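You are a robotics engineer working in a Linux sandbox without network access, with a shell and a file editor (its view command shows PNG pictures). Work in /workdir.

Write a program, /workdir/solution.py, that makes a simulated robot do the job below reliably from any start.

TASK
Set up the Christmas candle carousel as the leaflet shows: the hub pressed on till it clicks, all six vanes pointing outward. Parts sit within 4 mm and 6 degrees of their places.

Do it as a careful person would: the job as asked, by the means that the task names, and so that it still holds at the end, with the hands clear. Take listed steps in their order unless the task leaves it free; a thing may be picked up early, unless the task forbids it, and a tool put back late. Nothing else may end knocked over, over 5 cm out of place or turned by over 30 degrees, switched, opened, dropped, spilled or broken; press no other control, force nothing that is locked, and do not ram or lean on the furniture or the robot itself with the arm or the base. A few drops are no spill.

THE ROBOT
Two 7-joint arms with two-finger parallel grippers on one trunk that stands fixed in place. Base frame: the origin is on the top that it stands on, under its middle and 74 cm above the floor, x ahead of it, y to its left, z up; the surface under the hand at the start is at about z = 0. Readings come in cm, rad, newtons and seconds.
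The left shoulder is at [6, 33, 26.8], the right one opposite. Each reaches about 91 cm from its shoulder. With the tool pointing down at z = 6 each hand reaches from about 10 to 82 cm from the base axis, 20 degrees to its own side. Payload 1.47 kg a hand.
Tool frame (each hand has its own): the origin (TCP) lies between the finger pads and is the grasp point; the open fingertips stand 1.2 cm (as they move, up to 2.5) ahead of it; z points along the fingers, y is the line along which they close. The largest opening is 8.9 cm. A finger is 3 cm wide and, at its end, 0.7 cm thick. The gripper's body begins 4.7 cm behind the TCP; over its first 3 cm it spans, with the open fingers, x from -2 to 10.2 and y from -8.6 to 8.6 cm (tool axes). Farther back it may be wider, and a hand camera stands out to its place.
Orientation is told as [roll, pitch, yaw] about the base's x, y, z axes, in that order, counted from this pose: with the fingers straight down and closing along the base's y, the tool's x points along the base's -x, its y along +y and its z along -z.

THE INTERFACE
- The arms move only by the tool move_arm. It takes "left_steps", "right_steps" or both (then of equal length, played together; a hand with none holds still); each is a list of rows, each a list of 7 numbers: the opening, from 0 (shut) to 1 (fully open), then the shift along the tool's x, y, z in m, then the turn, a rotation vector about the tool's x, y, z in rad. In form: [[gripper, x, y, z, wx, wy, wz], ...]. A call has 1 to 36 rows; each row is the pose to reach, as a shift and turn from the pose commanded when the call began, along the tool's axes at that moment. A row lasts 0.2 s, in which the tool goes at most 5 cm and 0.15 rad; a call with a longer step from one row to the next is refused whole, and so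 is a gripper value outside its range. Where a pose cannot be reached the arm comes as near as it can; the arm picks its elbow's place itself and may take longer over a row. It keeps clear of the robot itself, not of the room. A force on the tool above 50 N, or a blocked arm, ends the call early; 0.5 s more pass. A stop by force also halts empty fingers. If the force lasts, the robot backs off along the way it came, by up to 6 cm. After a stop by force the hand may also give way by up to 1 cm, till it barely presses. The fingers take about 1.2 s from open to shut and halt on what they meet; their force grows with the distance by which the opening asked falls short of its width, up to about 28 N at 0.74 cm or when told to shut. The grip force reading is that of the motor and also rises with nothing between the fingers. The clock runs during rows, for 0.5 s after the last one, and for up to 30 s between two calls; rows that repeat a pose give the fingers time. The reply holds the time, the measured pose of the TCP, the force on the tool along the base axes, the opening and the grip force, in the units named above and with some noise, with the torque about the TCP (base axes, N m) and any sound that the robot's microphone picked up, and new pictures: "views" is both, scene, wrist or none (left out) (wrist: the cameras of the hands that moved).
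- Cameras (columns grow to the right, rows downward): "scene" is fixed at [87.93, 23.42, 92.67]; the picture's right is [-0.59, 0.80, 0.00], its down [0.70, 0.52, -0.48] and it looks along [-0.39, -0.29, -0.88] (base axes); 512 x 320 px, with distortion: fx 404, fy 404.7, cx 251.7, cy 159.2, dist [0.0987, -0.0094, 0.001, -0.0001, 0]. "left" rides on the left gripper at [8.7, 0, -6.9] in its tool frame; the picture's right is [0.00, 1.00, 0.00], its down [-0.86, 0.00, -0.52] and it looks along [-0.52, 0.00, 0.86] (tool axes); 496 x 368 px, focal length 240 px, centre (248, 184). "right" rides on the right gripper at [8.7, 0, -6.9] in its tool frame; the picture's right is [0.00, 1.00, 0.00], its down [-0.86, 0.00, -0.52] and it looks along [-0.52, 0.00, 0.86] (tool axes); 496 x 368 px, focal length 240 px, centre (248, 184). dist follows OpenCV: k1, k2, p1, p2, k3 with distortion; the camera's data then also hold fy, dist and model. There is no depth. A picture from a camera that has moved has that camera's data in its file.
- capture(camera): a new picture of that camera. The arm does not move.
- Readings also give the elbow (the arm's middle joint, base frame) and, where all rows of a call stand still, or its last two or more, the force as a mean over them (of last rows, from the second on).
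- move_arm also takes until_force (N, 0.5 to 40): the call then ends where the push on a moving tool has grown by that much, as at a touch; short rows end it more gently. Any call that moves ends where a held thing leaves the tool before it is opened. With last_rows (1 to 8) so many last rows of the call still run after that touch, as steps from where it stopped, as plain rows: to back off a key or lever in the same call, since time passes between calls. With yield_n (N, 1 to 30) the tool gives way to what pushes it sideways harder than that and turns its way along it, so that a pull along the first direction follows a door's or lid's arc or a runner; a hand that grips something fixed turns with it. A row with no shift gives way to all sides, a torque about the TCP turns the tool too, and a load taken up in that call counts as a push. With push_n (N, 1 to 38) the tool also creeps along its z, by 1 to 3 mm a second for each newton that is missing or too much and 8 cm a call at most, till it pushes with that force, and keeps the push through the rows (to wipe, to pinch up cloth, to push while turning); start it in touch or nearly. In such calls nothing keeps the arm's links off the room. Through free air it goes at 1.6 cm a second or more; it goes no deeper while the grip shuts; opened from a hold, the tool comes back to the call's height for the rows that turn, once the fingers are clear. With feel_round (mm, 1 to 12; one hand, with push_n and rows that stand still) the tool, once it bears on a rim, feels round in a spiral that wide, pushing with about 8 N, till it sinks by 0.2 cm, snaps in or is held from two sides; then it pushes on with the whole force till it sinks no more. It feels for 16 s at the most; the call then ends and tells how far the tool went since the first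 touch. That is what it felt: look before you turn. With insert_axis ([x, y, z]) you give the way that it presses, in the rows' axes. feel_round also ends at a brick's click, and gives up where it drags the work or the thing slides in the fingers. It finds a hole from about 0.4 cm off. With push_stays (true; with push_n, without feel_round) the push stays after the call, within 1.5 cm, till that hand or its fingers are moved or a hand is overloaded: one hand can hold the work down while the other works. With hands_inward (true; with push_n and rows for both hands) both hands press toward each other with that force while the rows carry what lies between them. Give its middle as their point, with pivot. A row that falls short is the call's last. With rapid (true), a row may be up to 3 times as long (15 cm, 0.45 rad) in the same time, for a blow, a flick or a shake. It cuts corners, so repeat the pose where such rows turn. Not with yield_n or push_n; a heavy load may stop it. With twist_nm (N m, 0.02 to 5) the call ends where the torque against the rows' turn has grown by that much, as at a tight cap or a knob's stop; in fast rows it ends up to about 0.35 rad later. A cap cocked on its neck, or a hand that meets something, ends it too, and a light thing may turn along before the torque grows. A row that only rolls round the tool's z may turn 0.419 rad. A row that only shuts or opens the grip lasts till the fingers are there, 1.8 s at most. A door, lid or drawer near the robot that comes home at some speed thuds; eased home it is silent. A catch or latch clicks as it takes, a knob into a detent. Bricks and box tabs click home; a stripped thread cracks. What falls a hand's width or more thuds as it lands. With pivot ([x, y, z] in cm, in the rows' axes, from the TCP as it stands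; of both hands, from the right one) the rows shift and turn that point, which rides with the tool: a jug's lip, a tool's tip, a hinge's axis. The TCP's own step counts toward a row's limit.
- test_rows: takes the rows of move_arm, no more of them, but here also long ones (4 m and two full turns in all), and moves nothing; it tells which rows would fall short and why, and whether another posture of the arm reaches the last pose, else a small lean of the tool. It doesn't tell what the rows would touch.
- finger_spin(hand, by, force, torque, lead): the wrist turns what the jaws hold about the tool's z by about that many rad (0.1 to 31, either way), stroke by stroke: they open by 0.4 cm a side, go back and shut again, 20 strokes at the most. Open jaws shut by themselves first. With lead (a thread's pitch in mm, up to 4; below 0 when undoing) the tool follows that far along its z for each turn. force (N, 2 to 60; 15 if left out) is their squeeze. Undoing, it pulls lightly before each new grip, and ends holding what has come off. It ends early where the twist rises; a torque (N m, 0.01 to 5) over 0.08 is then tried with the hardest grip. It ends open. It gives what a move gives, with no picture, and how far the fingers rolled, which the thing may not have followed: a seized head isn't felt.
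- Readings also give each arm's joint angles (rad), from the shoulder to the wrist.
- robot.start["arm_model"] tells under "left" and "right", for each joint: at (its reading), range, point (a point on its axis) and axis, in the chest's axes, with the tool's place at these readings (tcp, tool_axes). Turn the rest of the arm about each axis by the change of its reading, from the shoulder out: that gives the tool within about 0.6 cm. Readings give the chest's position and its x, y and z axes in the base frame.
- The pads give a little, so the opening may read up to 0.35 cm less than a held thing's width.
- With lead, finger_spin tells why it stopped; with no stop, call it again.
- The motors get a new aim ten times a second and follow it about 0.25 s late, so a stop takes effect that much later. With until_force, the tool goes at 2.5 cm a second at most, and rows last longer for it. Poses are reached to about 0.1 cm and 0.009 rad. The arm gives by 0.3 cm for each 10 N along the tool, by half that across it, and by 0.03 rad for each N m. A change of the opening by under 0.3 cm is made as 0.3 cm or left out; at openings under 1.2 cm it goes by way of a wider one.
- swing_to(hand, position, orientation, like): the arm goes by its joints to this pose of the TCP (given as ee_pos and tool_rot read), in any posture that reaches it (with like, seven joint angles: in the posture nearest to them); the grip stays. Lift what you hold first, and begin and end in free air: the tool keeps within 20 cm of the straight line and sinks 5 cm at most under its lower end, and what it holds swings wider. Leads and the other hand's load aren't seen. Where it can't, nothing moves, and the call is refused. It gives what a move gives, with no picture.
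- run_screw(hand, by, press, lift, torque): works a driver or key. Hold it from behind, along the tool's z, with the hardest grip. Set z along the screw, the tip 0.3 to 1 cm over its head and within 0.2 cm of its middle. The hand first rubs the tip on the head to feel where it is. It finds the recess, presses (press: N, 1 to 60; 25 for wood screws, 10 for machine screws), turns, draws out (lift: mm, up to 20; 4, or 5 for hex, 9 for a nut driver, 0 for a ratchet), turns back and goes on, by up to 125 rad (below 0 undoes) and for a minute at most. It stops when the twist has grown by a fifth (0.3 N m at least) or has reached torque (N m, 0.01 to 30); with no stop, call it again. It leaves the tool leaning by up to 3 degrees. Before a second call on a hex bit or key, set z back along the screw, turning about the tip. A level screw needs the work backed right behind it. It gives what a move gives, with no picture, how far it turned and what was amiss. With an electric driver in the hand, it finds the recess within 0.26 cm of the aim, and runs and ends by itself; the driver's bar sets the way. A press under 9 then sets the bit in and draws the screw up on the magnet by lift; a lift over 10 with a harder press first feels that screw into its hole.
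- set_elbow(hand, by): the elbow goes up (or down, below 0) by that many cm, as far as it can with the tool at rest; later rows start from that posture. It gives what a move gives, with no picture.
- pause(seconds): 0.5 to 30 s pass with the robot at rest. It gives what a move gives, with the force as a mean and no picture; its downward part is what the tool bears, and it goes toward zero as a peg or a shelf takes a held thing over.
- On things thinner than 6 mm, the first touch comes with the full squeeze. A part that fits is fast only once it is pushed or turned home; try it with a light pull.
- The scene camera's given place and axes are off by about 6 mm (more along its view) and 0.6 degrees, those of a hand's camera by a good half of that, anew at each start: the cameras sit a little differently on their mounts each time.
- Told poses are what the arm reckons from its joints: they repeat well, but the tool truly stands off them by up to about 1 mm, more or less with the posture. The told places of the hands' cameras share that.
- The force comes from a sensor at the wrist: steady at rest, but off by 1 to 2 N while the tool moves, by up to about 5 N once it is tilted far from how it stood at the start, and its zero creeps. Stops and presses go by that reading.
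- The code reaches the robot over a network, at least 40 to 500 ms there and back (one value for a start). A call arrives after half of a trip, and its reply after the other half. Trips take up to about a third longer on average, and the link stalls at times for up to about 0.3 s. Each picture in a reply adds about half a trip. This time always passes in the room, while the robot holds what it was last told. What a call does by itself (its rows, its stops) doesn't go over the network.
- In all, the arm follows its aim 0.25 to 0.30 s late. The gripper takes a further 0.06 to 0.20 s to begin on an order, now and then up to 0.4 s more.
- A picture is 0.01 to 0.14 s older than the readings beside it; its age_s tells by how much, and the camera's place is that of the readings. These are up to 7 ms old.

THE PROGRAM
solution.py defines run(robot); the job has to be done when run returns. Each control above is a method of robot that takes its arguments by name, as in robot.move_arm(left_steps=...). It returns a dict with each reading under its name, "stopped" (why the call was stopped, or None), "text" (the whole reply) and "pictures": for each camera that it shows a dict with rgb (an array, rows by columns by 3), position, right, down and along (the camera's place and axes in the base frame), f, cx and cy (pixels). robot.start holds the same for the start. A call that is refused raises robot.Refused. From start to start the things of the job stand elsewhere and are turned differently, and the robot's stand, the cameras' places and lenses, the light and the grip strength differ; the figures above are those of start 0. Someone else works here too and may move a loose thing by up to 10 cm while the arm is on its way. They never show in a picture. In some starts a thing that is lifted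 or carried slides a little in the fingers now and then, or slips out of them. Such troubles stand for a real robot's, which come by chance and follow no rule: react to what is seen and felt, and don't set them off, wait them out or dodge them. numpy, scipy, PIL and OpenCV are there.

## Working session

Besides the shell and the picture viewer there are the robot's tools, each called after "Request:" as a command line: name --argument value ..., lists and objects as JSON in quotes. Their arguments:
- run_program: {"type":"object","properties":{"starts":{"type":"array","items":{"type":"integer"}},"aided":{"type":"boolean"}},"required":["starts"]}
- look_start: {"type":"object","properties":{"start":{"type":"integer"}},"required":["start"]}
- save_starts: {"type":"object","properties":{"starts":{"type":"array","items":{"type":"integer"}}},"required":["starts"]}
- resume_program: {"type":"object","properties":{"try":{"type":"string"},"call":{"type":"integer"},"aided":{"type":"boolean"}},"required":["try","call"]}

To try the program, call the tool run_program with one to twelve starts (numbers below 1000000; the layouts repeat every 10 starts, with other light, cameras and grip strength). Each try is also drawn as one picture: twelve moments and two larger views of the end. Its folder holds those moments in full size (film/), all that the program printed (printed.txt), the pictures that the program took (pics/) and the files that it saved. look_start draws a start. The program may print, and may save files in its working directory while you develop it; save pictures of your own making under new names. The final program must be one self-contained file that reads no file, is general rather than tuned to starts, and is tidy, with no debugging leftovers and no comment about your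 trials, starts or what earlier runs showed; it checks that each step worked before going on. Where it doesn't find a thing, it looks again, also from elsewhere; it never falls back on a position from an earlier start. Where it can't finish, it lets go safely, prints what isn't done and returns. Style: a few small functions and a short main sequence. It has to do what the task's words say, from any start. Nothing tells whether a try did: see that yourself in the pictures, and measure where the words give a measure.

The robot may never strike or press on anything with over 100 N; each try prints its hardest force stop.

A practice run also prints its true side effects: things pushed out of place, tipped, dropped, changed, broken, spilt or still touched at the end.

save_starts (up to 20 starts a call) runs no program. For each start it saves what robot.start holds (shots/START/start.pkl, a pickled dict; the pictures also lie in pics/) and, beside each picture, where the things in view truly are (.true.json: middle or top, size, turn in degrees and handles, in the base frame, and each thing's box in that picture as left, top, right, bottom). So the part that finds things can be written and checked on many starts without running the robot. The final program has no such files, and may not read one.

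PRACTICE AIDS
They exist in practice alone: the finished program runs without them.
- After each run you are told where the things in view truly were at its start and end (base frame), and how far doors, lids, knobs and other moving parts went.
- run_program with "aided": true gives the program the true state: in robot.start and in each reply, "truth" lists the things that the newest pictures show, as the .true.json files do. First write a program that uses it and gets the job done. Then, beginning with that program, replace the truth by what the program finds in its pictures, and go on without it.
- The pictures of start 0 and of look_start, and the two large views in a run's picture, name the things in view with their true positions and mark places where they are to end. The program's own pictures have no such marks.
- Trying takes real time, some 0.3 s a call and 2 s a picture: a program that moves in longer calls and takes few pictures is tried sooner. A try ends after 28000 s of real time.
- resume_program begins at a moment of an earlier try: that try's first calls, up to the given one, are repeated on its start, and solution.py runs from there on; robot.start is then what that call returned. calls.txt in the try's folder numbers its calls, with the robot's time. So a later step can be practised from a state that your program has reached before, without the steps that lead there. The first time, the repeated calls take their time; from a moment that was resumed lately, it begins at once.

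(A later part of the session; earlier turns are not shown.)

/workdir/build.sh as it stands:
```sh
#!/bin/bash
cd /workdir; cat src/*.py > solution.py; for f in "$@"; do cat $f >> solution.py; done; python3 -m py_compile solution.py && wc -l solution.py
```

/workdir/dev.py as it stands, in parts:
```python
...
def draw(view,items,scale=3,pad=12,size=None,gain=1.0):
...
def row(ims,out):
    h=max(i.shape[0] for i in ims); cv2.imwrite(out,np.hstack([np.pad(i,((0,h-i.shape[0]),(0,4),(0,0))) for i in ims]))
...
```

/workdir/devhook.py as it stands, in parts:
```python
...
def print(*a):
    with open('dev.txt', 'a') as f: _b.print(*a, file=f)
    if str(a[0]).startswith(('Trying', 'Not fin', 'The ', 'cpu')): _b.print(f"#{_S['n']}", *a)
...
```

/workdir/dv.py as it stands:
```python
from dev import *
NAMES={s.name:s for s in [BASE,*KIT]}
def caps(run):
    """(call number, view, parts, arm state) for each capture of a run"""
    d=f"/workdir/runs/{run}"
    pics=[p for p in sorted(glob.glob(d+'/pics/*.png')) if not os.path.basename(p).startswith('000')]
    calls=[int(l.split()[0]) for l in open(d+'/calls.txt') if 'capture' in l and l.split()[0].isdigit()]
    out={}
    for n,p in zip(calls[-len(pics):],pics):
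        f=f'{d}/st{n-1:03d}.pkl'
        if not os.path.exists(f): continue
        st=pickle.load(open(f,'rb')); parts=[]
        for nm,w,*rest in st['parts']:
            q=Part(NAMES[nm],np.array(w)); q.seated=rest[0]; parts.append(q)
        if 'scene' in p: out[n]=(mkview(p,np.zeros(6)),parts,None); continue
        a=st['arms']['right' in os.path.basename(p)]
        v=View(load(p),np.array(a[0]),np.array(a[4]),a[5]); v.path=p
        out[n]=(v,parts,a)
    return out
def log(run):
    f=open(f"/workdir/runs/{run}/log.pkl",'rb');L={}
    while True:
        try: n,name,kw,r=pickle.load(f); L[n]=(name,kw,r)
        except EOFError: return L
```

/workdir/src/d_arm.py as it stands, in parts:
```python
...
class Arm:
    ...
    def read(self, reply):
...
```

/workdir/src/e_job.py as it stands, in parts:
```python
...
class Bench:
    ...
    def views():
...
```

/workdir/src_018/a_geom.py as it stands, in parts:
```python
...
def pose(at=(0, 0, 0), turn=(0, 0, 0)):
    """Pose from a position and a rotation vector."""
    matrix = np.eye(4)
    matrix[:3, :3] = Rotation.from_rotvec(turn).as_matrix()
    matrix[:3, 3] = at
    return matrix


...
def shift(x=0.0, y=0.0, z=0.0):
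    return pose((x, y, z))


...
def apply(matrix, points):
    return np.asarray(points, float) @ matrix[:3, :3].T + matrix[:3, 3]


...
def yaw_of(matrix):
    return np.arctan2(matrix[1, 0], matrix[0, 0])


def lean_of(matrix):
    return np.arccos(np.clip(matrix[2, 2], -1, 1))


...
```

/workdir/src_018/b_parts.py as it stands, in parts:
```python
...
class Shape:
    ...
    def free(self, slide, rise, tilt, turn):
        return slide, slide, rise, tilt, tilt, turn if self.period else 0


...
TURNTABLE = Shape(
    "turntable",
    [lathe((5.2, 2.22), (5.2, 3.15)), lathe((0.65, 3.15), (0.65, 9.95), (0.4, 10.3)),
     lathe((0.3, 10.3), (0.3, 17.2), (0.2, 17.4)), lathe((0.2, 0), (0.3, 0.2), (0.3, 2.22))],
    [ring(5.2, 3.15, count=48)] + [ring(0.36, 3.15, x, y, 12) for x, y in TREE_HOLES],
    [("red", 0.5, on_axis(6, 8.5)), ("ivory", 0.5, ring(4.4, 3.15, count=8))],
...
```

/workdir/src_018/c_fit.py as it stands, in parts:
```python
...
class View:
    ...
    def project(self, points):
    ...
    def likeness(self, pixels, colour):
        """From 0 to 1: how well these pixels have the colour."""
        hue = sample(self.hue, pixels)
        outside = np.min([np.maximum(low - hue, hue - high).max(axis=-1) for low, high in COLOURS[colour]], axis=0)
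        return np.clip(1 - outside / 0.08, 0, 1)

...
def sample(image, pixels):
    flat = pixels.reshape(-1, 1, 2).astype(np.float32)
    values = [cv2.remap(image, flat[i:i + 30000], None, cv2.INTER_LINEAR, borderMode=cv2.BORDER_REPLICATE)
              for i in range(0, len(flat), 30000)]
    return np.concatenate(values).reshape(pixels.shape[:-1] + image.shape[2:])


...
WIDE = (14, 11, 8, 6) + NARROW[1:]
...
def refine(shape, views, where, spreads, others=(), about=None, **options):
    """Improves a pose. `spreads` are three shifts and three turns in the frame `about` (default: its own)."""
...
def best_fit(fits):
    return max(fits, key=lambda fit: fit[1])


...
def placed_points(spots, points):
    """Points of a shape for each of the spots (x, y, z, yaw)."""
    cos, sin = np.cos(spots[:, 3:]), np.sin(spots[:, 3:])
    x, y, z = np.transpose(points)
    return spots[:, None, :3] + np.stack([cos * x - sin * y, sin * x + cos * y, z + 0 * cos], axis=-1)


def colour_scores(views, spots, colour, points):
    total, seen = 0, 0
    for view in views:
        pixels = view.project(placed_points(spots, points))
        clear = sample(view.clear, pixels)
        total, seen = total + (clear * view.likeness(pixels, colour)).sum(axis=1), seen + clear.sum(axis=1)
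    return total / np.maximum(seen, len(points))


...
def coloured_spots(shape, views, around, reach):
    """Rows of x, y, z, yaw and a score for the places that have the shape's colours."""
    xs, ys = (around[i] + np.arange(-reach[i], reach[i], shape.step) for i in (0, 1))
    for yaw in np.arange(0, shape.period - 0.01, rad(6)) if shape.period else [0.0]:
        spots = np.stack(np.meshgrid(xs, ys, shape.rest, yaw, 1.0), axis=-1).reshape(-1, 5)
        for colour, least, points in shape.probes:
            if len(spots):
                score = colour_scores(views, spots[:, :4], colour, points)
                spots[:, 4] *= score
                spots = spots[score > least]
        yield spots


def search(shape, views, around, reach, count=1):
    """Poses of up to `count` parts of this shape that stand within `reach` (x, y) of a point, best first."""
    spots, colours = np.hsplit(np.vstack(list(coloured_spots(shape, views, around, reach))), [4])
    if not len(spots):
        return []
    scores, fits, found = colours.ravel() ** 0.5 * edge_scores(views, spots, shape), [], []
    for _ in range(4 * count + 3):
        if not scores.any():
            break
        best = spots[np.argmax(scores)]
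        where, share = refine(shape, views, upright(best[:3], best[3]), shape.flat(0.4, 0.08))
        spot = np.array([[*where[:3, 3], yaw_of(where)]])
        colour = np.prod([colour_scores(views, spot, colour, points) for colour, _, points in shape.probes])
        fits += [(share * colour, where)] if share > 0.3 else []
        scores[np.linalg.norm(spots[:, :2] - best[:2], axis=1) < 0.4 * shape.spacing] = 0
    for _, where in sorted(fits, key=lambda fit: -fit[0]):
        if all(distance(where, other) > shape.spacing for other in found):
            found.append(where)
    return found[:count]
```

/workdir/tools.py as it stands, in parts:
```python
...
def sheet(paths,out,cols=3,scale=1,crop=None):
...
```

Request:
run_program --starts '[4086,80123,5097,16,61,69,65,62]' --aided true

```text
start 4086: the program ran to its end; ended at 880 s after 333 calls; force stops 0; side effects: none; picture: runs/022_start4086/film.png
truly, at the start (base frame, cm): white turntable middle [39.3, 21.7, 10.0], turned 90.0 degrees; wooden fir tree middle [53.8, 4.5, 4.3], turned 90.0 degrees; wooden fir tree middle [53.8, 11.5, 4.3], turned 90.0 degrees; turned pillar middle [36.8, 4.5, 8.7], turned 90.0 degrees; turned pillar middle [36.8, 11.0, 8.7], turned 90.0 degrees; red cross beam middle [60.8, 15.5, 1.7], turned 90.0 degrees; short ivory candle middle [45.3, 3.0, 4.6], turned 90.0 degrees; short ivory candle middle [46.5, 7.5, 4.6], turned 90.0 degrees; short ivory candle middle [45.3, 12.0, 4.6], turned 90.0 degrees; short ivory candle middle [46.5, 16.5, 4.6], turned 90.0 degrees; wooden vane middle [58.3, -35.1, 4.0], turned -90.0 degrees; wooden vane middle [48.3, -35.1, 4.0], turned -90.0 degrees; wooden vane middle [38.3, -35.1, 4.0], turned -90.0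 degrees; wooden vane middle [58.3, -48.1, 4.0], turned -90.0 degrees; wooden vane middle [48.3, -48.1, 4.0], turned -90.0 degrees; wooden vane middle [38.3, -48.1, 4.0], turned -90.0 degrees
truly, at the end (base frame, cm): white turntable middle [46.8, -13.5, 11.9], turned 88.0 degrees; wooden fir tree middle [50.4, -13.7, 8.4], turned 179.0 degrees; wooden fir tree middle [43.2, -13.4, 8.4], turned 178.0 degrees; turned pillar middle [46.8, -21.0, 10.4], turned 29.0 degrees; turned pillar middle [46.8, -6.0, 10.4], turned 90.0 degrees; red cross beam middle [46.7, -13.5, 16.9], turned 90.0 degrees; short ivory candle middle [53.3, -20.1, 6.6], turned -1.0 degrees; short ivory candle middle [53.3, -7.1, 6.6], turned 150.0 degrees; short ivory candle middle [40.3, -20.0, 6.6], turned 60.0 degrees; wooden vane middle [53.5, -9.7, 21.1], turned 29.0 degrees; wooden vane middle [46.9, -5.8, 21.1], turned 89.0 degrees; wooden vane middle [40.2, -9.6, 21.1], turned 149.0 degrees; wooden vane middle [53.5, -17.5, 21.1], turned -31.0 degrees; wooden vane middle [40.1, -17.3, 21.1], turned -151.0 degrees; wooden vane middle [46.8, -21.3, 21.1], turned -91.0 degrees; green vane hub middle [46.8, -13.5, 20.9], turned 89.0 degrees
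#210 The hub is reseated as a test
#230 The hub has clicked.
#331 The carousel is set up.
#333 cpu 65.363070502

start 80123: the program ran to its end; ended at 822 s after 322 calls; force stops 0; side effects: none; picture: runs/022_start80123/film.png
truly, at the start (base frame, cm): white turntable middle [39.3, 21.7, 10.0], turned 90.0 degrees; wooden fir tree middle [53.8, 4.5, 4.3], turned 90.0 degrees; wooden fir tree middle [53.8, 11.5, 4.3], turned 90.0 degrees; turned pillar middle [36.8, 4.5, 8.7], turned 90.0 degrees; turned pillar middle [36.8, 11.0, 8.7], turned 90.0 degrees; red cross beam middle [60.8, 15.5, 1.7], turned 90.0 degrees; short ivory candle middle [45.3, 3.0, 4.6], turned 90.0 degrees; short ivory candle middle [46.5, 7.5, 4.6], turned 90.0 degrees; short ivory candle middle [45.3, 12.0, 4.6], turned 90.0 degrees; short ivory candle middle [46.5, 16.5, 4.6], turned 90.0 degrees; wooden vane middle [58.3, -35.1, 4.0], turned -90.0 degrees; wooden vane middle [48.3, -35.1, 4.0], turned -90.0 degrees; wooden vane middle [38.3, -35.1, 4.0], turned -90.0 degrees; wooden vane middle [58.3, -48.1, 4.0], turned -90.0 degrees; wooden vane middle [48.3, -48.1, 4.0], turned -90.0 degrees; wooden vane middle [38.3, -48.1, 4.0], turned -90.0 degrees
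truly, at the end (base frame, cm): white turntable middle [46.9, -13.5, 11.9], turned 91.0 degrees; wooden fir tree middle [50.4, -13.4, 8.4], turned -179.0 degrees; wooden fir tree middle [43.3, -13.6, 8.4], turned -165.0 degrees; turned pillar middle [46.9, -21.0, 10.4], turned 30.0 degrees; turned pillar middle [46.8, -6.0, 10.4], turned 121.0 degrees; red cross beam middle [46.8, -13.5, 16.9], turned 90.0 degrees; short ivory candle middle [53.4, -20.0, 6.6], turned -9.0 degrees; short ivory candle middle [53.4, -7.0, 6.6], turned 150.0 degrees; short ivory candle middle [40.4, -20.0, 6.6], turned 58.0 degrees; wooden vane middle [53.5, -9.5, 21.1], turned 31.0 degrees; wooden vane middle [46.8, -5.8, 21.1], turned 91.0 degrees; wooden vane middle [40.1, -9.8, 21.1], turned 151.0 degrees; wooden vane middle [53.7, -17.3, 21.1], turned -29.0 degrees; wooden vane middle [40.2, -17.5, 21.1], turned -149.0 degrees; wooden vane middle [47.0, -21.3, 21.1], turned -89.0 degrees; green vane hub middle [46.9, -13.5, 20.9], turned 91.0 degrees
#200 The hub is reseated as a test
#219 The hub has clicked.
#320 The carousel is set up.
#322 cpu 64.261741055

start 5097: the program ran to its end; ended at 753 s after 331 calls; force stops 0; side effects: none; picture: runs/022_start5097/film.png
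truly, at the start (base frame, cm): white turntable middle [39.3, 21.7, 10.0], turned 90.0 degrees; wooden fir tree middle [53.8, 4.5, 4.3], turned 90.0 degrees; wooden fir tree middle [53.8, 11.5, 4.3], turned 90.0 degrees; turned pillar middle [36.8, 4.5, 8.7], turned 90.0 degrees; turned pillar middle [36.8, 11.0, 8.7], turned 90.0 degrees; red cross beam middle [60.8, 15.5, 1.7], turned 90.0 degrees; short ivory candle middle [45.3, 3.0, 4.6], turned 90.0 degrees; short ivory candle middle [46.5, 7.5, 4.6], turned 90.0 degrees; short ivory candle middle [45.3, 12.0, 4.6], turned 90.0 degrees; short ivory candle middle [46.5, 16.5, 4.6], turned 90.0 degrees; wooden vane middle [58.3, -35.1, 4.0], turned -90.0 degrees; wooden vane middle [48.3, -35.1, 4.0], turned -90.0 degrees; wooden vane middle [38.3, -35.1, 4.0], turned -90.0 degrees; wooden vane middle [58.3, -48.1, 4.0], turned -90.0 degrees; wooden vane middle [48.3, -48.1, 4.0], turned -90.0 degrees; wooden vane middle [38.3, -48.1, 4.0], turned -90.0 degrees
truly, at the end (base frame, cm): white turntable middle [46.8, -13.5, 11.9], turned 90.0 degrees; wooden fir tree middle [50.4, -13.5, 8.4], turned 180.0 degrees; wooden fir tree middle [43.3, -13.5, 8.4], turned 180.0 degrees; turned pillar middle [46.8, -21.0, 10.4], turned 60.0 degrees; turned pillar middle [46.8, -6.0, 10.4], turned 90.0 degrees; red cross beam middle [46.8, -13.5, 16.9], turned 90.0 degrees; short ivory candle middle [53.3, -20.0, 6.6], turned -1.0 degrees; short ivory candle middle [53.4, -7.0, 6.6], turned 150.0 degrees; short ivory candle middle [40.3, -20.0, 6.6], turned 60.0 degrees; wooden vane middle [53.5, -9.6, 21.1], turned 31.0 degrees; wooden vane middle [46.8, -5.8, 21.1], turned 91.0 degrees; wooden vane middle [40.1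, -9.7, 21.1], turned 151.0 degrees; wooden vane middle [53.6, -17.3, 21.1], turned -29.0 degrees; wooden vane middle [40.2, -17.5, 21.1], turned -149.0 degrees; wooden vane middle [46.9, -21.3, 21.1], turned -89.0 degrees; green vane hub middle [46.8, -13.5, 20.9], turned 91.0 degrees
#117 Trying again: the fingers met something beside the beam
#214 The hub is reseated as a test
#234 The hub has clicked.
#329 The carousel is set up.
#331 cpu 61.132696078

start 16: the program ran to its end; ended at 771 s after 319 calls; force stops 0; side effects: none; picture: runs/022_start16/film.png
truly, at the start (base frame, cm): white turntable middle [39.3, 21.7, 10.0], turned 90.0 degrees; wooden fir tree middle [53.8, 4.5, 4.3], turned 90.0 degrees; wooden fir tree middle [53.8, 11.5, 4.3], turned 90.0 degrees; turned pillar middle [36.8, 4.5, 8.7], turned 90.0 degrees; turned pillar middle [36.8, 11.0, 8.7], turned 90.0 degrees; red cross beam middle [60.8, 15.5, 1.7], turned 90.0 degrees; short ivory candle middle [45.3, 3.0, 4.6], turned 90.0 degrees; short ivory candle middle [46.5, 7.5, 4.6], turned 90.0 degrees; short ivory candle middle [45.3, 12.0, 4.6], turned 90.0 degrees; short ivory candle middle [46.5, 16.5, 4.6], turned 90.0 degrees; wooden vane middle [58.3, -35.1, 4.0], turned -90.0 degrees; wooden vane middle [48.3, -35.1, 4.0], turned -90.0 degrees; wooden vane middle [38.3, -35.1, 4.0], turned -90.0 degrees; wooden vane middle [58.3, -48.1, 4.0], turned -90.0 degrees; wooden vane middle [48.3, -48.1, 4.0], turned -90.0 degrees; wooden vane middle [38.3, -48.1, 4.0], turned -90.0 degrees
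truly, at the end (base frame, cm): white turntable middle [46.8, -13.5, 11.9], turned 94.0 degrees; wooden fir tree middle [50.4, -13.3, 8.4], turned -177.0 degrees; wooden fir tree middle [43.3, -13.7, 8.4], turned -177.0 degrees; turned pillar middle [46.8, -21.0, 10.4], turned 60.0 degrees; turned pillar middle [46.8, -6.0, 10.4], turned 119.0 degrees; red cross beam middle [46.8, -13.5, 16.9], turned 90.0 degrees; short ivory candle middle [53.3, -20.0, 6.6], turned -16.0 degrees; short ivory candle middle [53.3, -7.0, 6.6], turned 148.0 degrees; short ivory candle middle [40.3, -7.0, 6.6], turned 61.0 degrees; short ivory candle middle [40.3, -20.0, 6.6], turned 60.0 degrees; wooden vane middle [53.5, -9.6, 21.1], turned 30.0 degrees; wooden vane middle [46.8, -5.8, 21.1], turned 90.0 degrees; wooden vane middle [40.1, -9.7, 21.1], turned 150.0 degrees; wooden vane middle [53.5, -17.4, 21.1], turned -30.0 degrees; wooden vane middle [40.2, -17.4, 21.1], turned -150.0 degrees; wooden vane middle [46.9, -21.3, 21.1], turned -90.0 degrees
#200 The hub is reseated as a test
#219 The hub has clicked.
#317 The carousel is set up.
#319 cpu 70.5952982

start 61: the program ran to its end; ended at 768 s after 319 calls; force stops 0; side effects: none; picture: runs/022_start61/film.png
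truly, at the start (base frame, cm): white turntable middle [44.3, 21.7, 10.0], turned 90.0 degrees; wooden fir tree middle [58.8, 4.5, 4.3], turned 90.0 degrees; wooden fir tree middle [58.8, 11.5, 4.3], turned 90.0 degrees; turned pillar middle [41.8, 4.5, 8.7], turned 90.0 degrees; turned pillar middle [41.8, 11.0, 8.7], turned 90.0 degrees; red cross beam middle [65.8, 15.5, 1.7], turned 90.0 degrees; short ivory candle middle [50.3, 3.0, 4.6], turned 90.0 degrees; short ivory candle middle [51.5, 7.5, 4.6], turned 90.0 degrees; short ivory candle middle [50.3, 12.0, 4.6], turned 90.0 degrees; short ivory candle middle [51.5, 16.5, 4.6], turned 90.0 degrees; wooden vane middle [63.3, -35.1, 4.0], turned -90.0 degrees; wooden vane middle [53.3, -35.1, 4.0], turned -90.0 degrees; wooden vane middle [43.3, -35.1, 4.0], turned -90.0 degrees; wooden vane middle [63.3, -48.1, 4.0], turned -90.0 degrees; wooden vane middle [53.3, -48.1, 4.0], turned -90.0 degrees; wooden vane middle [43.3, -48.1, 4.0], turned -90.0 degrees
truly, at the end (base frame, cm): white turntable middle [51.8, -13.5, 11.9], turned 90.0 degrees; wooden fir tree middle [55.4, -13.5, 8.4], turned 179.0 degrees; wooden fir tree middle [48.2, -13.5, 8.4], turned -180.0 degrees; turned pillar middle [51.8, -21.0, 10.4], turned 30.0 degrees; turned pillar middle [51.8, -6.0, 10.4], turned 120.0 degrees; red cross beam middle [51.8, -13.5, 16.9], turned 90.0 degrees; short ivory candle middle [58.3, -20.0, 6.6], turned 0.0 degrees; short ivory candle middle [58.3, -7.0, 6.6], turned 120.0 degrees; short ivory candle middle [45.3, -20.0, 6.6], turned 60.0 degrees; wooden vane middle [51.6, -5.8, 21.1], turned 92.0 degrees; wooden vane middle [58.4, -9.5, 21.1], turned 32.0 degrees; wooden vane middle [45.0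, -9.8, 21.1], turned 152.0 degrees; wooden vane middle [58.6, -17.2, 21.1], turned -28.0 degrees; wooden vane middle [45.2, -17.5, 21.1], turned -148.0 degrees; wooden vane middle [52.0, -21.2, 21.1], turned -88.0 degrees; green vane hub middle [51.8, -13.5, 20.9], turned 92.0 degrees
#200 The hub is reseated as a test
#220 The hub has clicked.
#318 The carousel is set up.
#319 cpu 62.217602086

start 69: the program ran to its end; ended at 788 s after 336 calls; force stops 0; side effects: none; picture: runs/022_start69/film.png
truly, at the start (base frame, cm): white turntable middle [44.3, 21.7, 10.0], turned 90.0 degrees; wooden fir tree middle [58.8, 4.5, 4.3], turned 90.0 degrees; wooden fir tree middle [58.8, 11.5, 4.3], turned 90.0 degrees; turned pillar middle [41.8, 4.5, 8.7], turned 90.0 degrees; turned pillar middle [41.8, 11.0, 8.7], turned 90.0 degrees; red cross beam middle [65.8, 15.5, 1.7], turned 90.0 degrees; short ivory candle middle [50.3, 3.0, 4.6], turned 90.0 degrees; short ivory candle middle [51.5, 7.5, 4.6], turned 90.0 degrees; short ivory candle middle [50.3, 12.0, 4.6], turned 90.0 degrees; short ivory candle middle [51.5, 16.5, 4.6], turned 90.0 degrees; wooden vane middle [63.3, -35.1, 4.0], turned -90.0 degrees; wooden vane middle [53.3, -35.1, 4.0], turned -90.0 degrees; wooden vane middle [43.3, -35.1, 4.0], turned -90.0 degrees; wooden vane middle [63.3, -48.1, 4.0], turned -90.0 degrees; wooden vane middle [53.3, -48.1, 4.0], turned -90.0 degrees; wooden vane middle [43.3, -48.1, 4.0], turned -90.0 degrees
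truly, at the end (base frame, cm): white turntable middle [51.9, -13.5, 11.9], turned 91.0 degrees; wooden fir tree middle [55.4, -13.5, 8.4], turned -179.0 degrees; wooden fir tree middle [48.3, -13.5, 8.4], turned -179.0 degrees; turned pillar middle [51.8, -21.1, 10.4], turned 60.0 degrees; turned pillar middle [51.9, -6.0, 10.4], turned 120.0 degrees; red cross beam middle [51.9, -13.5, 16.9], turned 90.0 degrees; short ivory candle middle [58.4, -20.1, 6.6], turned 0.0 degrees; short ivory candle middle [58.4, -7.1, 6.6], turned 120.0 degrees; short ivory candle middle [45.4, -7.0, 6.6], turned 60.0 degrees; short ivory candle middle [45.3, -20.0, 6.6], turned 60.0 degrees; wooden vane middle [52.0, -5.8, 21.1], turned 90.0 degrees; wooden vane middle [58.6, -9.7, 21.1], turned 30.0 degrees; wooden vane middle [45.2, -9.6, 21.1], turned 150.0 degrees; wooden vane middle [58.6, -17.5, 21.1], turned -30.0 degrees; wooden vane middle [45.2, -17.4, 21.1], turned -150.0 degrees; wooden vane middle [51.9, -21.3, 21.1], turned -90.0 degrees
#218 The hub is reseated as a test
#237 The hub has clicked.
#334 The carousel is set up.
#336 cpu 62.642249215

start 65: the program ran to its end; ended at 163 s after 60 calls; force stops 0; side effects: none; picture: runs/022_start65/film.png
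truly, at the start (base frame, cm): white turntable middle [39.3, 21.7, 10.0], turned 90.0 degrees; wooden fir tree middle [53.8, 4.5, 4.3], turned 90.0 degrees; wooden fir tree middle [53.8, 11.5, 4.3], turned 90.0 degrees; turned pillar middle [36.8, 4.5, 8.7], turned 90.0 degrees; turned pillar middle [36.8, 11.0, 8.7], turned 90.0 degrees; red cross beam middle [60.8, 15.5, 1.7], turned 90.0 degrees; short ivory candle middle [45.3, 3.0, 4.6], turned 90.0 degrees; short ivory candle middle [46.5, 7.5, 4.6], turned 90.0 degrees; short ivory candle middle [45.3, 12.0, 4.6], turned 90.0 degrees; short ivory candle middle [46.5, 16.5, 4.6], turned 90.0 degrees; wooden vane middle [58.3, -35.1, 4.0], turned -90.0 degrees; wooden vane middle [48.3, -35.1, 4.0], turned -90.0 degrees; wooden vane middle [38.3, -35.1, 4.0], turned -90.0 degrees; wooden vane middle [58.3, -48.1, 4.0], turned -90.0 degrees; wooden vane middle [48.3, -48.1, 4.0], turned -90.0 degrees; wooden vane middle [38.3, -48.1, 4.0], turned -90.0 degrees
truly, at the end (base frame, cm): white turntable middle [44.8, 8.8, 8.9], turned 89.0 degrees; wooden fir tree middle [53.8, 4.5, 4.3], turned 90.0 degrees; wooden fir tree middle [53.8, 11.5, 4.3], turned 90.0 degrees; turned pillar middle [36.8, 4.4, 8.7], turned 89.0 degrees; turned pillar middle [36.0, 11.2, 8.7], turned 89.0 degrees; red cross beam middle [60.8, 15.5, 1.7], turned 90.0 degrees; short ivory candle middle [45.3, 3.0, 4.6], turned 90.0 degrees; short ivory candle middle [46.5, 7.5, 4.6], turned 90.0 degrees; short ivory candle middle [45.3, 12.0, 4.6], turned 90.0 degrees; short ivory candle middle [46.5, 16.5, 4.6], turned 90.0 degrees; wooden vane middle [58.3, -35.1, 4.0], turned -90.0 degrees; wooden vane middle [48.3, -35.1, 4.0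], turned -90.0 degrees; wooden vane middle [38.3, -35.1, 4.0], turned -90.0 degrees; wooden vane middle [58.3, -48.1, 4.0], turned -90.0 degrees; wooden vane middle [48.3, -48.1, 4.0], turned -90.0 degrees; wooden vane middle [38.3, -48.1, 4.0], turned -90.0 degrees
#39 Trying again: stopped in row 13 (left hand): the held thing left the tool; the commanded pose is now the measured one
#59 Not finished: the turntable is not to be found standing. Still to be fitted: 1 x turntable, 2 x tree, 2 x pillar, 1 x beam, 4 x candle, 1 x hub, 6 x vane.
#60 cpu 51.338199965

start 62: the program ran to its end; ended at 752 s after 322 calls; force stops 0; side effects: none; picture: runs/022_start62/film.png
truly, at the start (base frame, cm): white turntable middle [39.3, 21.7, 10.0], turned 90.0 degrees; wooden fir tree middle [53.8, 4.5, 4.3], turned 90.0 degrees; wooden fir tree middle [53.8, 11.5, 4.3], turned 90.0 degrees; turned pillar middle [36.8, 4.5, 8.7], turned 90.0 degrees; turned pillar middle [36.8, 11.0, 8.7], turned 90.0 degrees; red cross beam middle [60.8, 15.5, 1.7], turned 90.0 degrees; short ivory candle middle [45.3, 3.0, 4.6], turned 90.0 degrees; short ivory candle middle [46.5, 7.5, 4.6], turned 90.0 degrees; short ivory candle middle [45.3, 12.0, 4.6], turned 90.0 degrees; short ivory candle middle [46.5, 16.5, 4.6], turned 90.0 degrees; wooden vane middle [58.3, -35.1, 4.0], turned -90.0 degrees; wooden vane middle [48.3, -35.1, 4.0], turned -90.0 degrees; wooden vane middle [38.3, -35.1, 4.0], turned -90.0 degrees; wooden vane middle [58.3, -48.1, 4.0], turned -90.0 degrees; wooden vane middle [48.3, -48.1, 4.0], turned -90.0 degrees; wooden vane middle [38.3, -48.1, 4.0], turned -90.0 degrees
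truly, at the end (base frame, cm): white turntable middle [46.9, -13.5, 11.9], turned 89.0 degrees; wooden fir tree middle [50.4, -13.7, 8.4], turned 179.0 degrees; wooden fir tree middle [43.3, -13.4, 8.4], turned -180.0 degrees; turned pillar middle [46.8, -21.0, 10.4], turned 60.0 degrees; turned pillar middle [46.9, -6.0, 10.4], turned 120.0 degrees; red cross beam middle [46.8, -13.5, 16.9], turned 90.0 degrees; short ivory candle middle [53.4, -20.1, 6.6], turned 0.0 degrees; short ivory candle middle [53.4, -7.1, 6.6], turned 149.0 degrees; short ivory candle middle [40.4, -7.0, 6.6], turned 59.0 degrees; short ivory candle middle [40.3, -20.0, 6.6], turned 60.0 degrees; wooden vane middle [53.5, -9.5, 21.1], turned 32.0 degrees; wooden vane middle [46.7, -5.8, 21.1], turned 92.0 degrees; wooden vane middle [40.1, -9.8, 21.1], turned 152.0 degrees; wooden vane middle [53.7, -17.3, 21.1], turned -28.0 degrees; wooden vane middle [40.3, -17.6, 21.1], turned -148.0 degrees; wooden vane middle [47.1, -21.3, 21.1], turned -88.0 degrees
#202 The hub is reseated as a test
#222 The hub has clicked.
#320 The carousel is set up.
#322 cpu 59.864680668
```

```bash
cd /workdir && ./build.sh >/dev/null; cp -r src src_022; sed -n '/PICK/,$p' runs/022_start65/dev.txt | cut -c1-260 | head -12; python3 - <<'EOF'
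from dv import *
np.set_printoptions(precision=2,suppress=True,linewidth=200)
L=log('022_start65')
for n in range(33,42):
    name,kw,r=L[n];print(n,name,r['time'],len(kw.get('left_steps',[])),r['left_ee_pos'],r['left_finger_gap'],r.get('heard'))
for n in sorted(L)[::-1]:
    T=L[n][2].get('truth')
    if T:
        T=T['things'] if isinstance(T,dict) else T
        t=[t for t in T if 'turntable' in t['name']]
        if t: print(n,{k:t[0][k] for k in('centre','yaw','tilt')});break
P=sorted(glob.glob('runs/022_start65/pics/*.png'))[-6:]
sheet([P[0],P[2],P[3],P[5]],'v/a.png',cols=2,scale=1)
for d in sorted(glob.glob('runs/022*')):
    L=log(os.path.basename(d));J=np.array([r['right_joint angles'] for _,_,r in L.values()])
    print(d,'J1 min %.2f max %.2f end %.2f  J3 %.2f..%.2f'%(J[:,0].min(),J[:,0].max(),J[-1,0],J[:,2].min(),J[:,2].max()),'swings',sum(n=='swing_to' for n,_,_ in L.values()))
EOF
```

```text
PICK #31 turntable left [39.34 21.64  1.3 ] yaw179.7 tilt[0. 0.]
   #32 t96 set_elbow [43.98, 42.85, 30.03] el[2.19, 34.81, 56.3] J[0.075, -0.304, -0.283, 2.129, -0.091, 1.309, -0.171] left hand out of reach, approached as far as the arm can: row 1
  #34 fit turntable [39.38 21.68  1.3 ] yaw176.1 tilt[0. 0.] moved[-0.03 -0.04  0.  ] [ 0.   0.  -3.6] share 0.84 TRUE-est [-0.08  0.02  0.  ] yaw90.0 tilt0
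  #34 fit turntable [39.38 21.68  1.3 ] yaw176.1 tilt[0. 0.] moved[-0.03 -0.04  0.  ] [ 0.   0.  -3.6] share 0.84 TRUE-est [-0.08  0.02  0.  ] yaw90.0 tilt0
   #35 t102 l {'until_force': 6} [39.36, 21.64, 20.34] F[0.1, -0.1, -0.1] g2.15 el[0.4, 34.2, 55.99] j7 0.239 
   #36 t105 l {'until_force': 6} [39.39, 21.66, 16.32] F[0.1, 0.0, 0.1] g2.15 el[2.09, 33.68, 56.31] j7 0.241 
   #39 t112 l {} [43.21, 4.05, 30.21] F[0.0, 0.1, 0.0] g0.0 el[9.5, 30.02, 56.2] j7 0.625 stopped in row 13 (left hand): the held thing left the tool; the commanded pose is now the measured one
Trying again: stopped in row 13 (left hand): the held thing left the tool; the commanded pose is now the measured one
  release #40 at [43.13  4.08 15.2 ] yaw178.3 tilt[ 0.2 -0.1]
   #44 t123 l {'until_force': 8} [45.0, -1.93, 27.95] F[0.0, 0.0, 0.0] g2.18 el[10.11, 29.01, 56.0] j7 0.908 
   #47 t130 l {'until_force': 8} [44.95, 7.05, 27.93] F[0.1, 0.0, 0.1] g2.18 el[4.81, 31.9, 56.5] j7 0.695 
   #50 t135 l {'until_force': 8} [45.01, 16.1, 27.98] F[0.0, 0.1, 0.2] g2.18 el[0.59, 33.9, 56.11] j7 0.48 
33 move_arm 99.7 13 [39.37, 21.61, 22.74] 2.15 NoneTraceback (most recent call last):
  File "<stdin>", line 5, in <module>
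KeyError: 'time'
```

View /workdir/v/a.png

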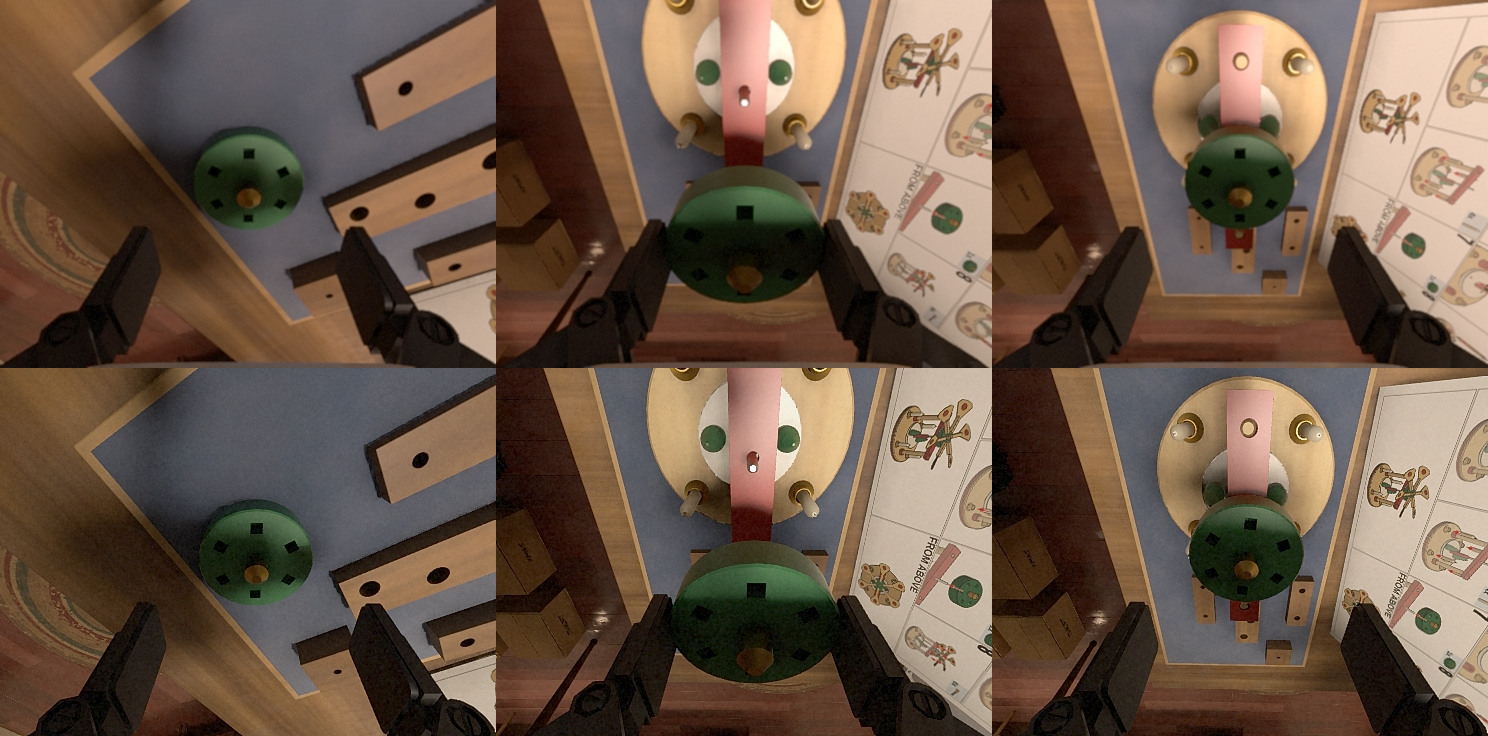

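```bash
cd /workdir && python3 - <<'EOF'
from dv import *
np.set_printoptions(precision=2,suppress=True,linewidth=200)
L=log('022_start65')
for n in range(37,41):
    name,kw,r=L[n];print(n,name,r.get('time'),len(kw.get('left_steps',[])),r.get('left_ee_pos'),r.get('left_finger_gap'),r.get('heard'))
print((np.array(L[39][1]['left_steps'])[:,1:4]*100).round(1).tolist())
for n in sorted(L)[::-1]:
    T=L[n][2].get('truth')
    if T:
        T=T['things'] if isinstance(T,dict) else T
        t=[t for t in T if 'turntable' in t['name']]
        if t: print(n,{k:t[0][k] for k in('centre','yaw','tilt')});break
P=sorted(glob.glob('runs/022_start65/pics/*.png'))[-6:]
sheet([P[0],P[2],P[5]],'v/drop65.png',cols=3,scale=1)
for d in sorted(glob.glob('runs/022*')):
    L=log(os.path.basename(d));J=np.array([r['right_joint angles'] for _,_,r in L.values() if 'time' in r])
    print(d,'J1 min %.2f max %.2f end %.2f  J3 %.2f..%.2f'%(J[:,0].min(),J[:,0].max(),J[-1,0],J[:,2].min(),J[:,2].max()),'swings',sum(n=='swing_to' for n,_,_ in L.values()))
EOF
```

```text
37 move_arm 106.6 2 [39.39, 21.66, 16.32] 0.59 None
38 move_arm 108.9 8 [39.42, 21.68, 19.37] 0.59 None
39 move_arm 112.1 22 [43.21, 4.05, 30.21] 0.0 None
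40 move_arm 113.2 2 [43.2, 4.05, 30.22] 0.0 None
[[0.0, -0.0, -2.6], [0.0, -0.0, -5.1], [0.0, -0.0, -7.7], [0.5, 1.9, -9.3], [1.1, 3.8, -10.9], [1.6, 5.7, -10.9], [2.2, 7.7, -10.9], [2.7, 9.6, -10.9], [3.2, 11.5, -10.9], [3.8, 13.4, -10.9], [4.3, 15.3, -10.9], [4.9, 17.2, -10.9], [5.4, 19.2, -10.9], [5.9, 21.1, -10.1], [6.5, 23.0, -8.5], [7.0, 24.9, -6.9], [7.6, 26.8, -5.7], [8.1, 28.7, -5.7], [8.7, 30.7, -5.7], [9.2, 32.6, -5.7], [9.7, 34.5, -5.7], [9.7, 34.5, -5.7]]
60 {'centre': [44.8, 8.8, 8.9], 'yaw': 89.0, 'tilt': 57}
runs/022_start16 J1 min -0.04 max 0.75 end -0.04  J3 -1.13..0.40 swings 7
runs/022_start4086 J1 min -0.04 max 0.77 end -0.04  J3 -1.12..0.39 swings 8
runs/022_start5097 J1 min -0.04 max 0.78 end -0.04  J3 -1.10..0.42 swings 7
runs/022_start61 J1 min -0.00 max 0.81 end 0.27  J3 -0.81..0.34 swings 4
runs/022_start62 J1 min -0.19 max 0.88 end -0.02  J3 -1.16..0.42 swings 8
runs/022_start65 J1 min -0.16 max 0.60 end 0.21  J3 -0.50..-0.09 swings 2
runs/022_start69 J1 min -0.01 max 0.82 end 0.18  J3 -0.83..0.41 swings 5
runs/022_start80123 J1 min -0.04 max 0.89 end -0.04  J3 -1.14..0.40 swings 6
```

View /workdir/v/drop65.png

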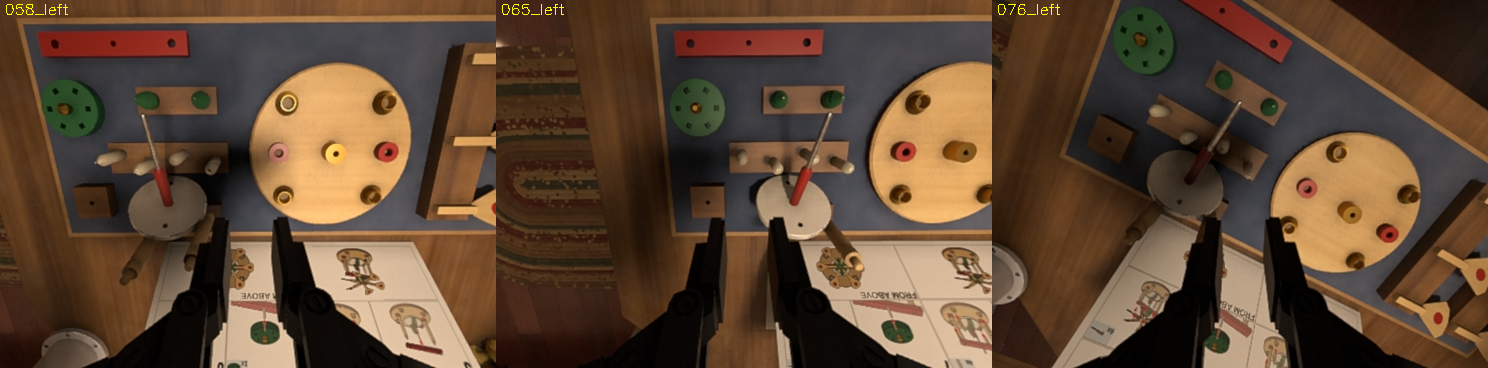

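```bash
cd /workdir && python3 - <<'EOF'
def sub(path, old, new):
    s=open(path).read()
    assert s.count(old)==1,(path,old)
    open(path,'w').write(s.replace(old,new))
sub('src/c_fit.py','''def colour_scores(views, spots, colour, points):
    total, seen = 0, 0
    for view in views:
        pixels = view.project(placed_points(spots, points))
        clear = sample(view.clear, pixels)
        total, seen = total + (clear * view.likeness(pixels, colour)).sum(axis=1), seen + clear.sum(axis=1)
    return total / np.maximum(seen, len(points))
''','''def colour_scores(views, colour, points):
    """For each row of points, the share that has the colour."""
    total, seen = 0, 0
    for view in views:
        pixels = view.project(points)
        clear = sample(view.clear, pixels)
        total, seen = total + (clear * view.likeness(pixels, colour)).sum(axis=1), seen + clear.sum(axis=1)
    return total / np.maximum(seen, points.shape[1])
''')
sub('src/c_fit.py','colour_scores(views, spots[:, :4], colour, points)','colour_scores(views, colour, placed_points(spots[:, :4], points))')
sub('src/c_fit.py','''        spot = np.array([[*where[:3, 3], yaw_of(where)]])
        colour = np.prod([colour_scores(views, spot, colour, points) for colour, _, points in shape.probes])
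''','''        colour = np.prod([colour_scores(views, name, apply(where, points)[None]) for name, _, points in shape.probes])
''')
sub('src/c_fit.py','''    return found[:count]
''','''    return found[:count]


def search_fallen(shape, views, around, reach):
    """The best fit of a part that lies tilted or on top of something.

    Random poses are sifted by their colours and scattered anew, round after round; the best are fitted to the edges.
    """
    random, middle = np.random.default_rng(0), np.array([0, 0, shape.height / 3])
    low, high = np.array([(*around - reach, 1.5, -1.2, -1.2, -np.pi), (*around + reach, 10, 1.2, 1.2, np.pi)])
    tries = random.uniform(low, high, (300000, 6))
    for scatter in np.geomspace(1.5, 0.3, 8):
        turns = (Rotation.from_rotvec(tries[:, 3:] * (1, 1, 0)) * Rotation.from_rotvec(tries[:, 3:] * (0, 0, 1)))
        axes, scores = turns.as_matrix().transpose(0, 2, 1), np.exp(-0.1 * np.hypot(tries[:, 3], tries[:, 4]))
        for colour, _, points in shape.probes:
            scores *= 0.05 + colour_scores(views, colour, (points - middle) @ axes + tries[:, None, :3])
        best = np.argsort(-scores)[:3000]
        poses = [pose(tries[i, :3], turns[i].as_rotvec()) @ shift(*-middle) for i in best[:1000:50]]
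        noise = random.normal(size=(10, len(best), 6)) * scatter * (1, 1, 1, 0.2, 0.2, 0.2)
        tries = np.clip(np.vstack([tries[best], *(tries[best] + noise)]), low, high)
    where, _ = best_fit(refine(shape, views, where, shape.free(0.8, 0.8, 0.2, 0.2), about=where @ shift(*middle),
                               reaches=WIDE) for where in poses)
    return refine(shape, views, where, shape.free(0.3, 0.3, 0.08, 0.08))
''')
EOF
cat > t_fall.py <<'EOF'
from dv import *
import time,sys
np.set_printoptions(precision=2,suppress=True,linewidth=200)
C=caps('022_start65');V=[C[n][0] for n in sorted(C)[-6:]]
ims=[]
for views,reach in((V[:3],14),(V,25)):
    t=time.time();w,sh=search_fallen(TURNTABLE,views,np.array([43.1,4.1]),reach)
    print(round(time.time()-t),'s share %.2f'%sh,'centre',apply(w,(0,0,8.7)),'tilt %.1f'%np.degrees(lean_of(w)),'(true 44.8 8.8 8.9, 57)')
    ims+=[draw(v,[(TURNTABLE,w)],size=(330,330),gain=1.5) for v in (views[0],views[-1])]
row(ims,'v/fall.png')
EOF
python3 t_fall.py
```

```text
4 s share 0.73 centre [44.73  8.87  8.95] tilt 56.6 (true 44.8 8.8 8.9, 57)
8 s share 0.76 centre [44.75  8.84  8.88] tilt 57.1 (true 44.8 8.8 8.9, 57)
```

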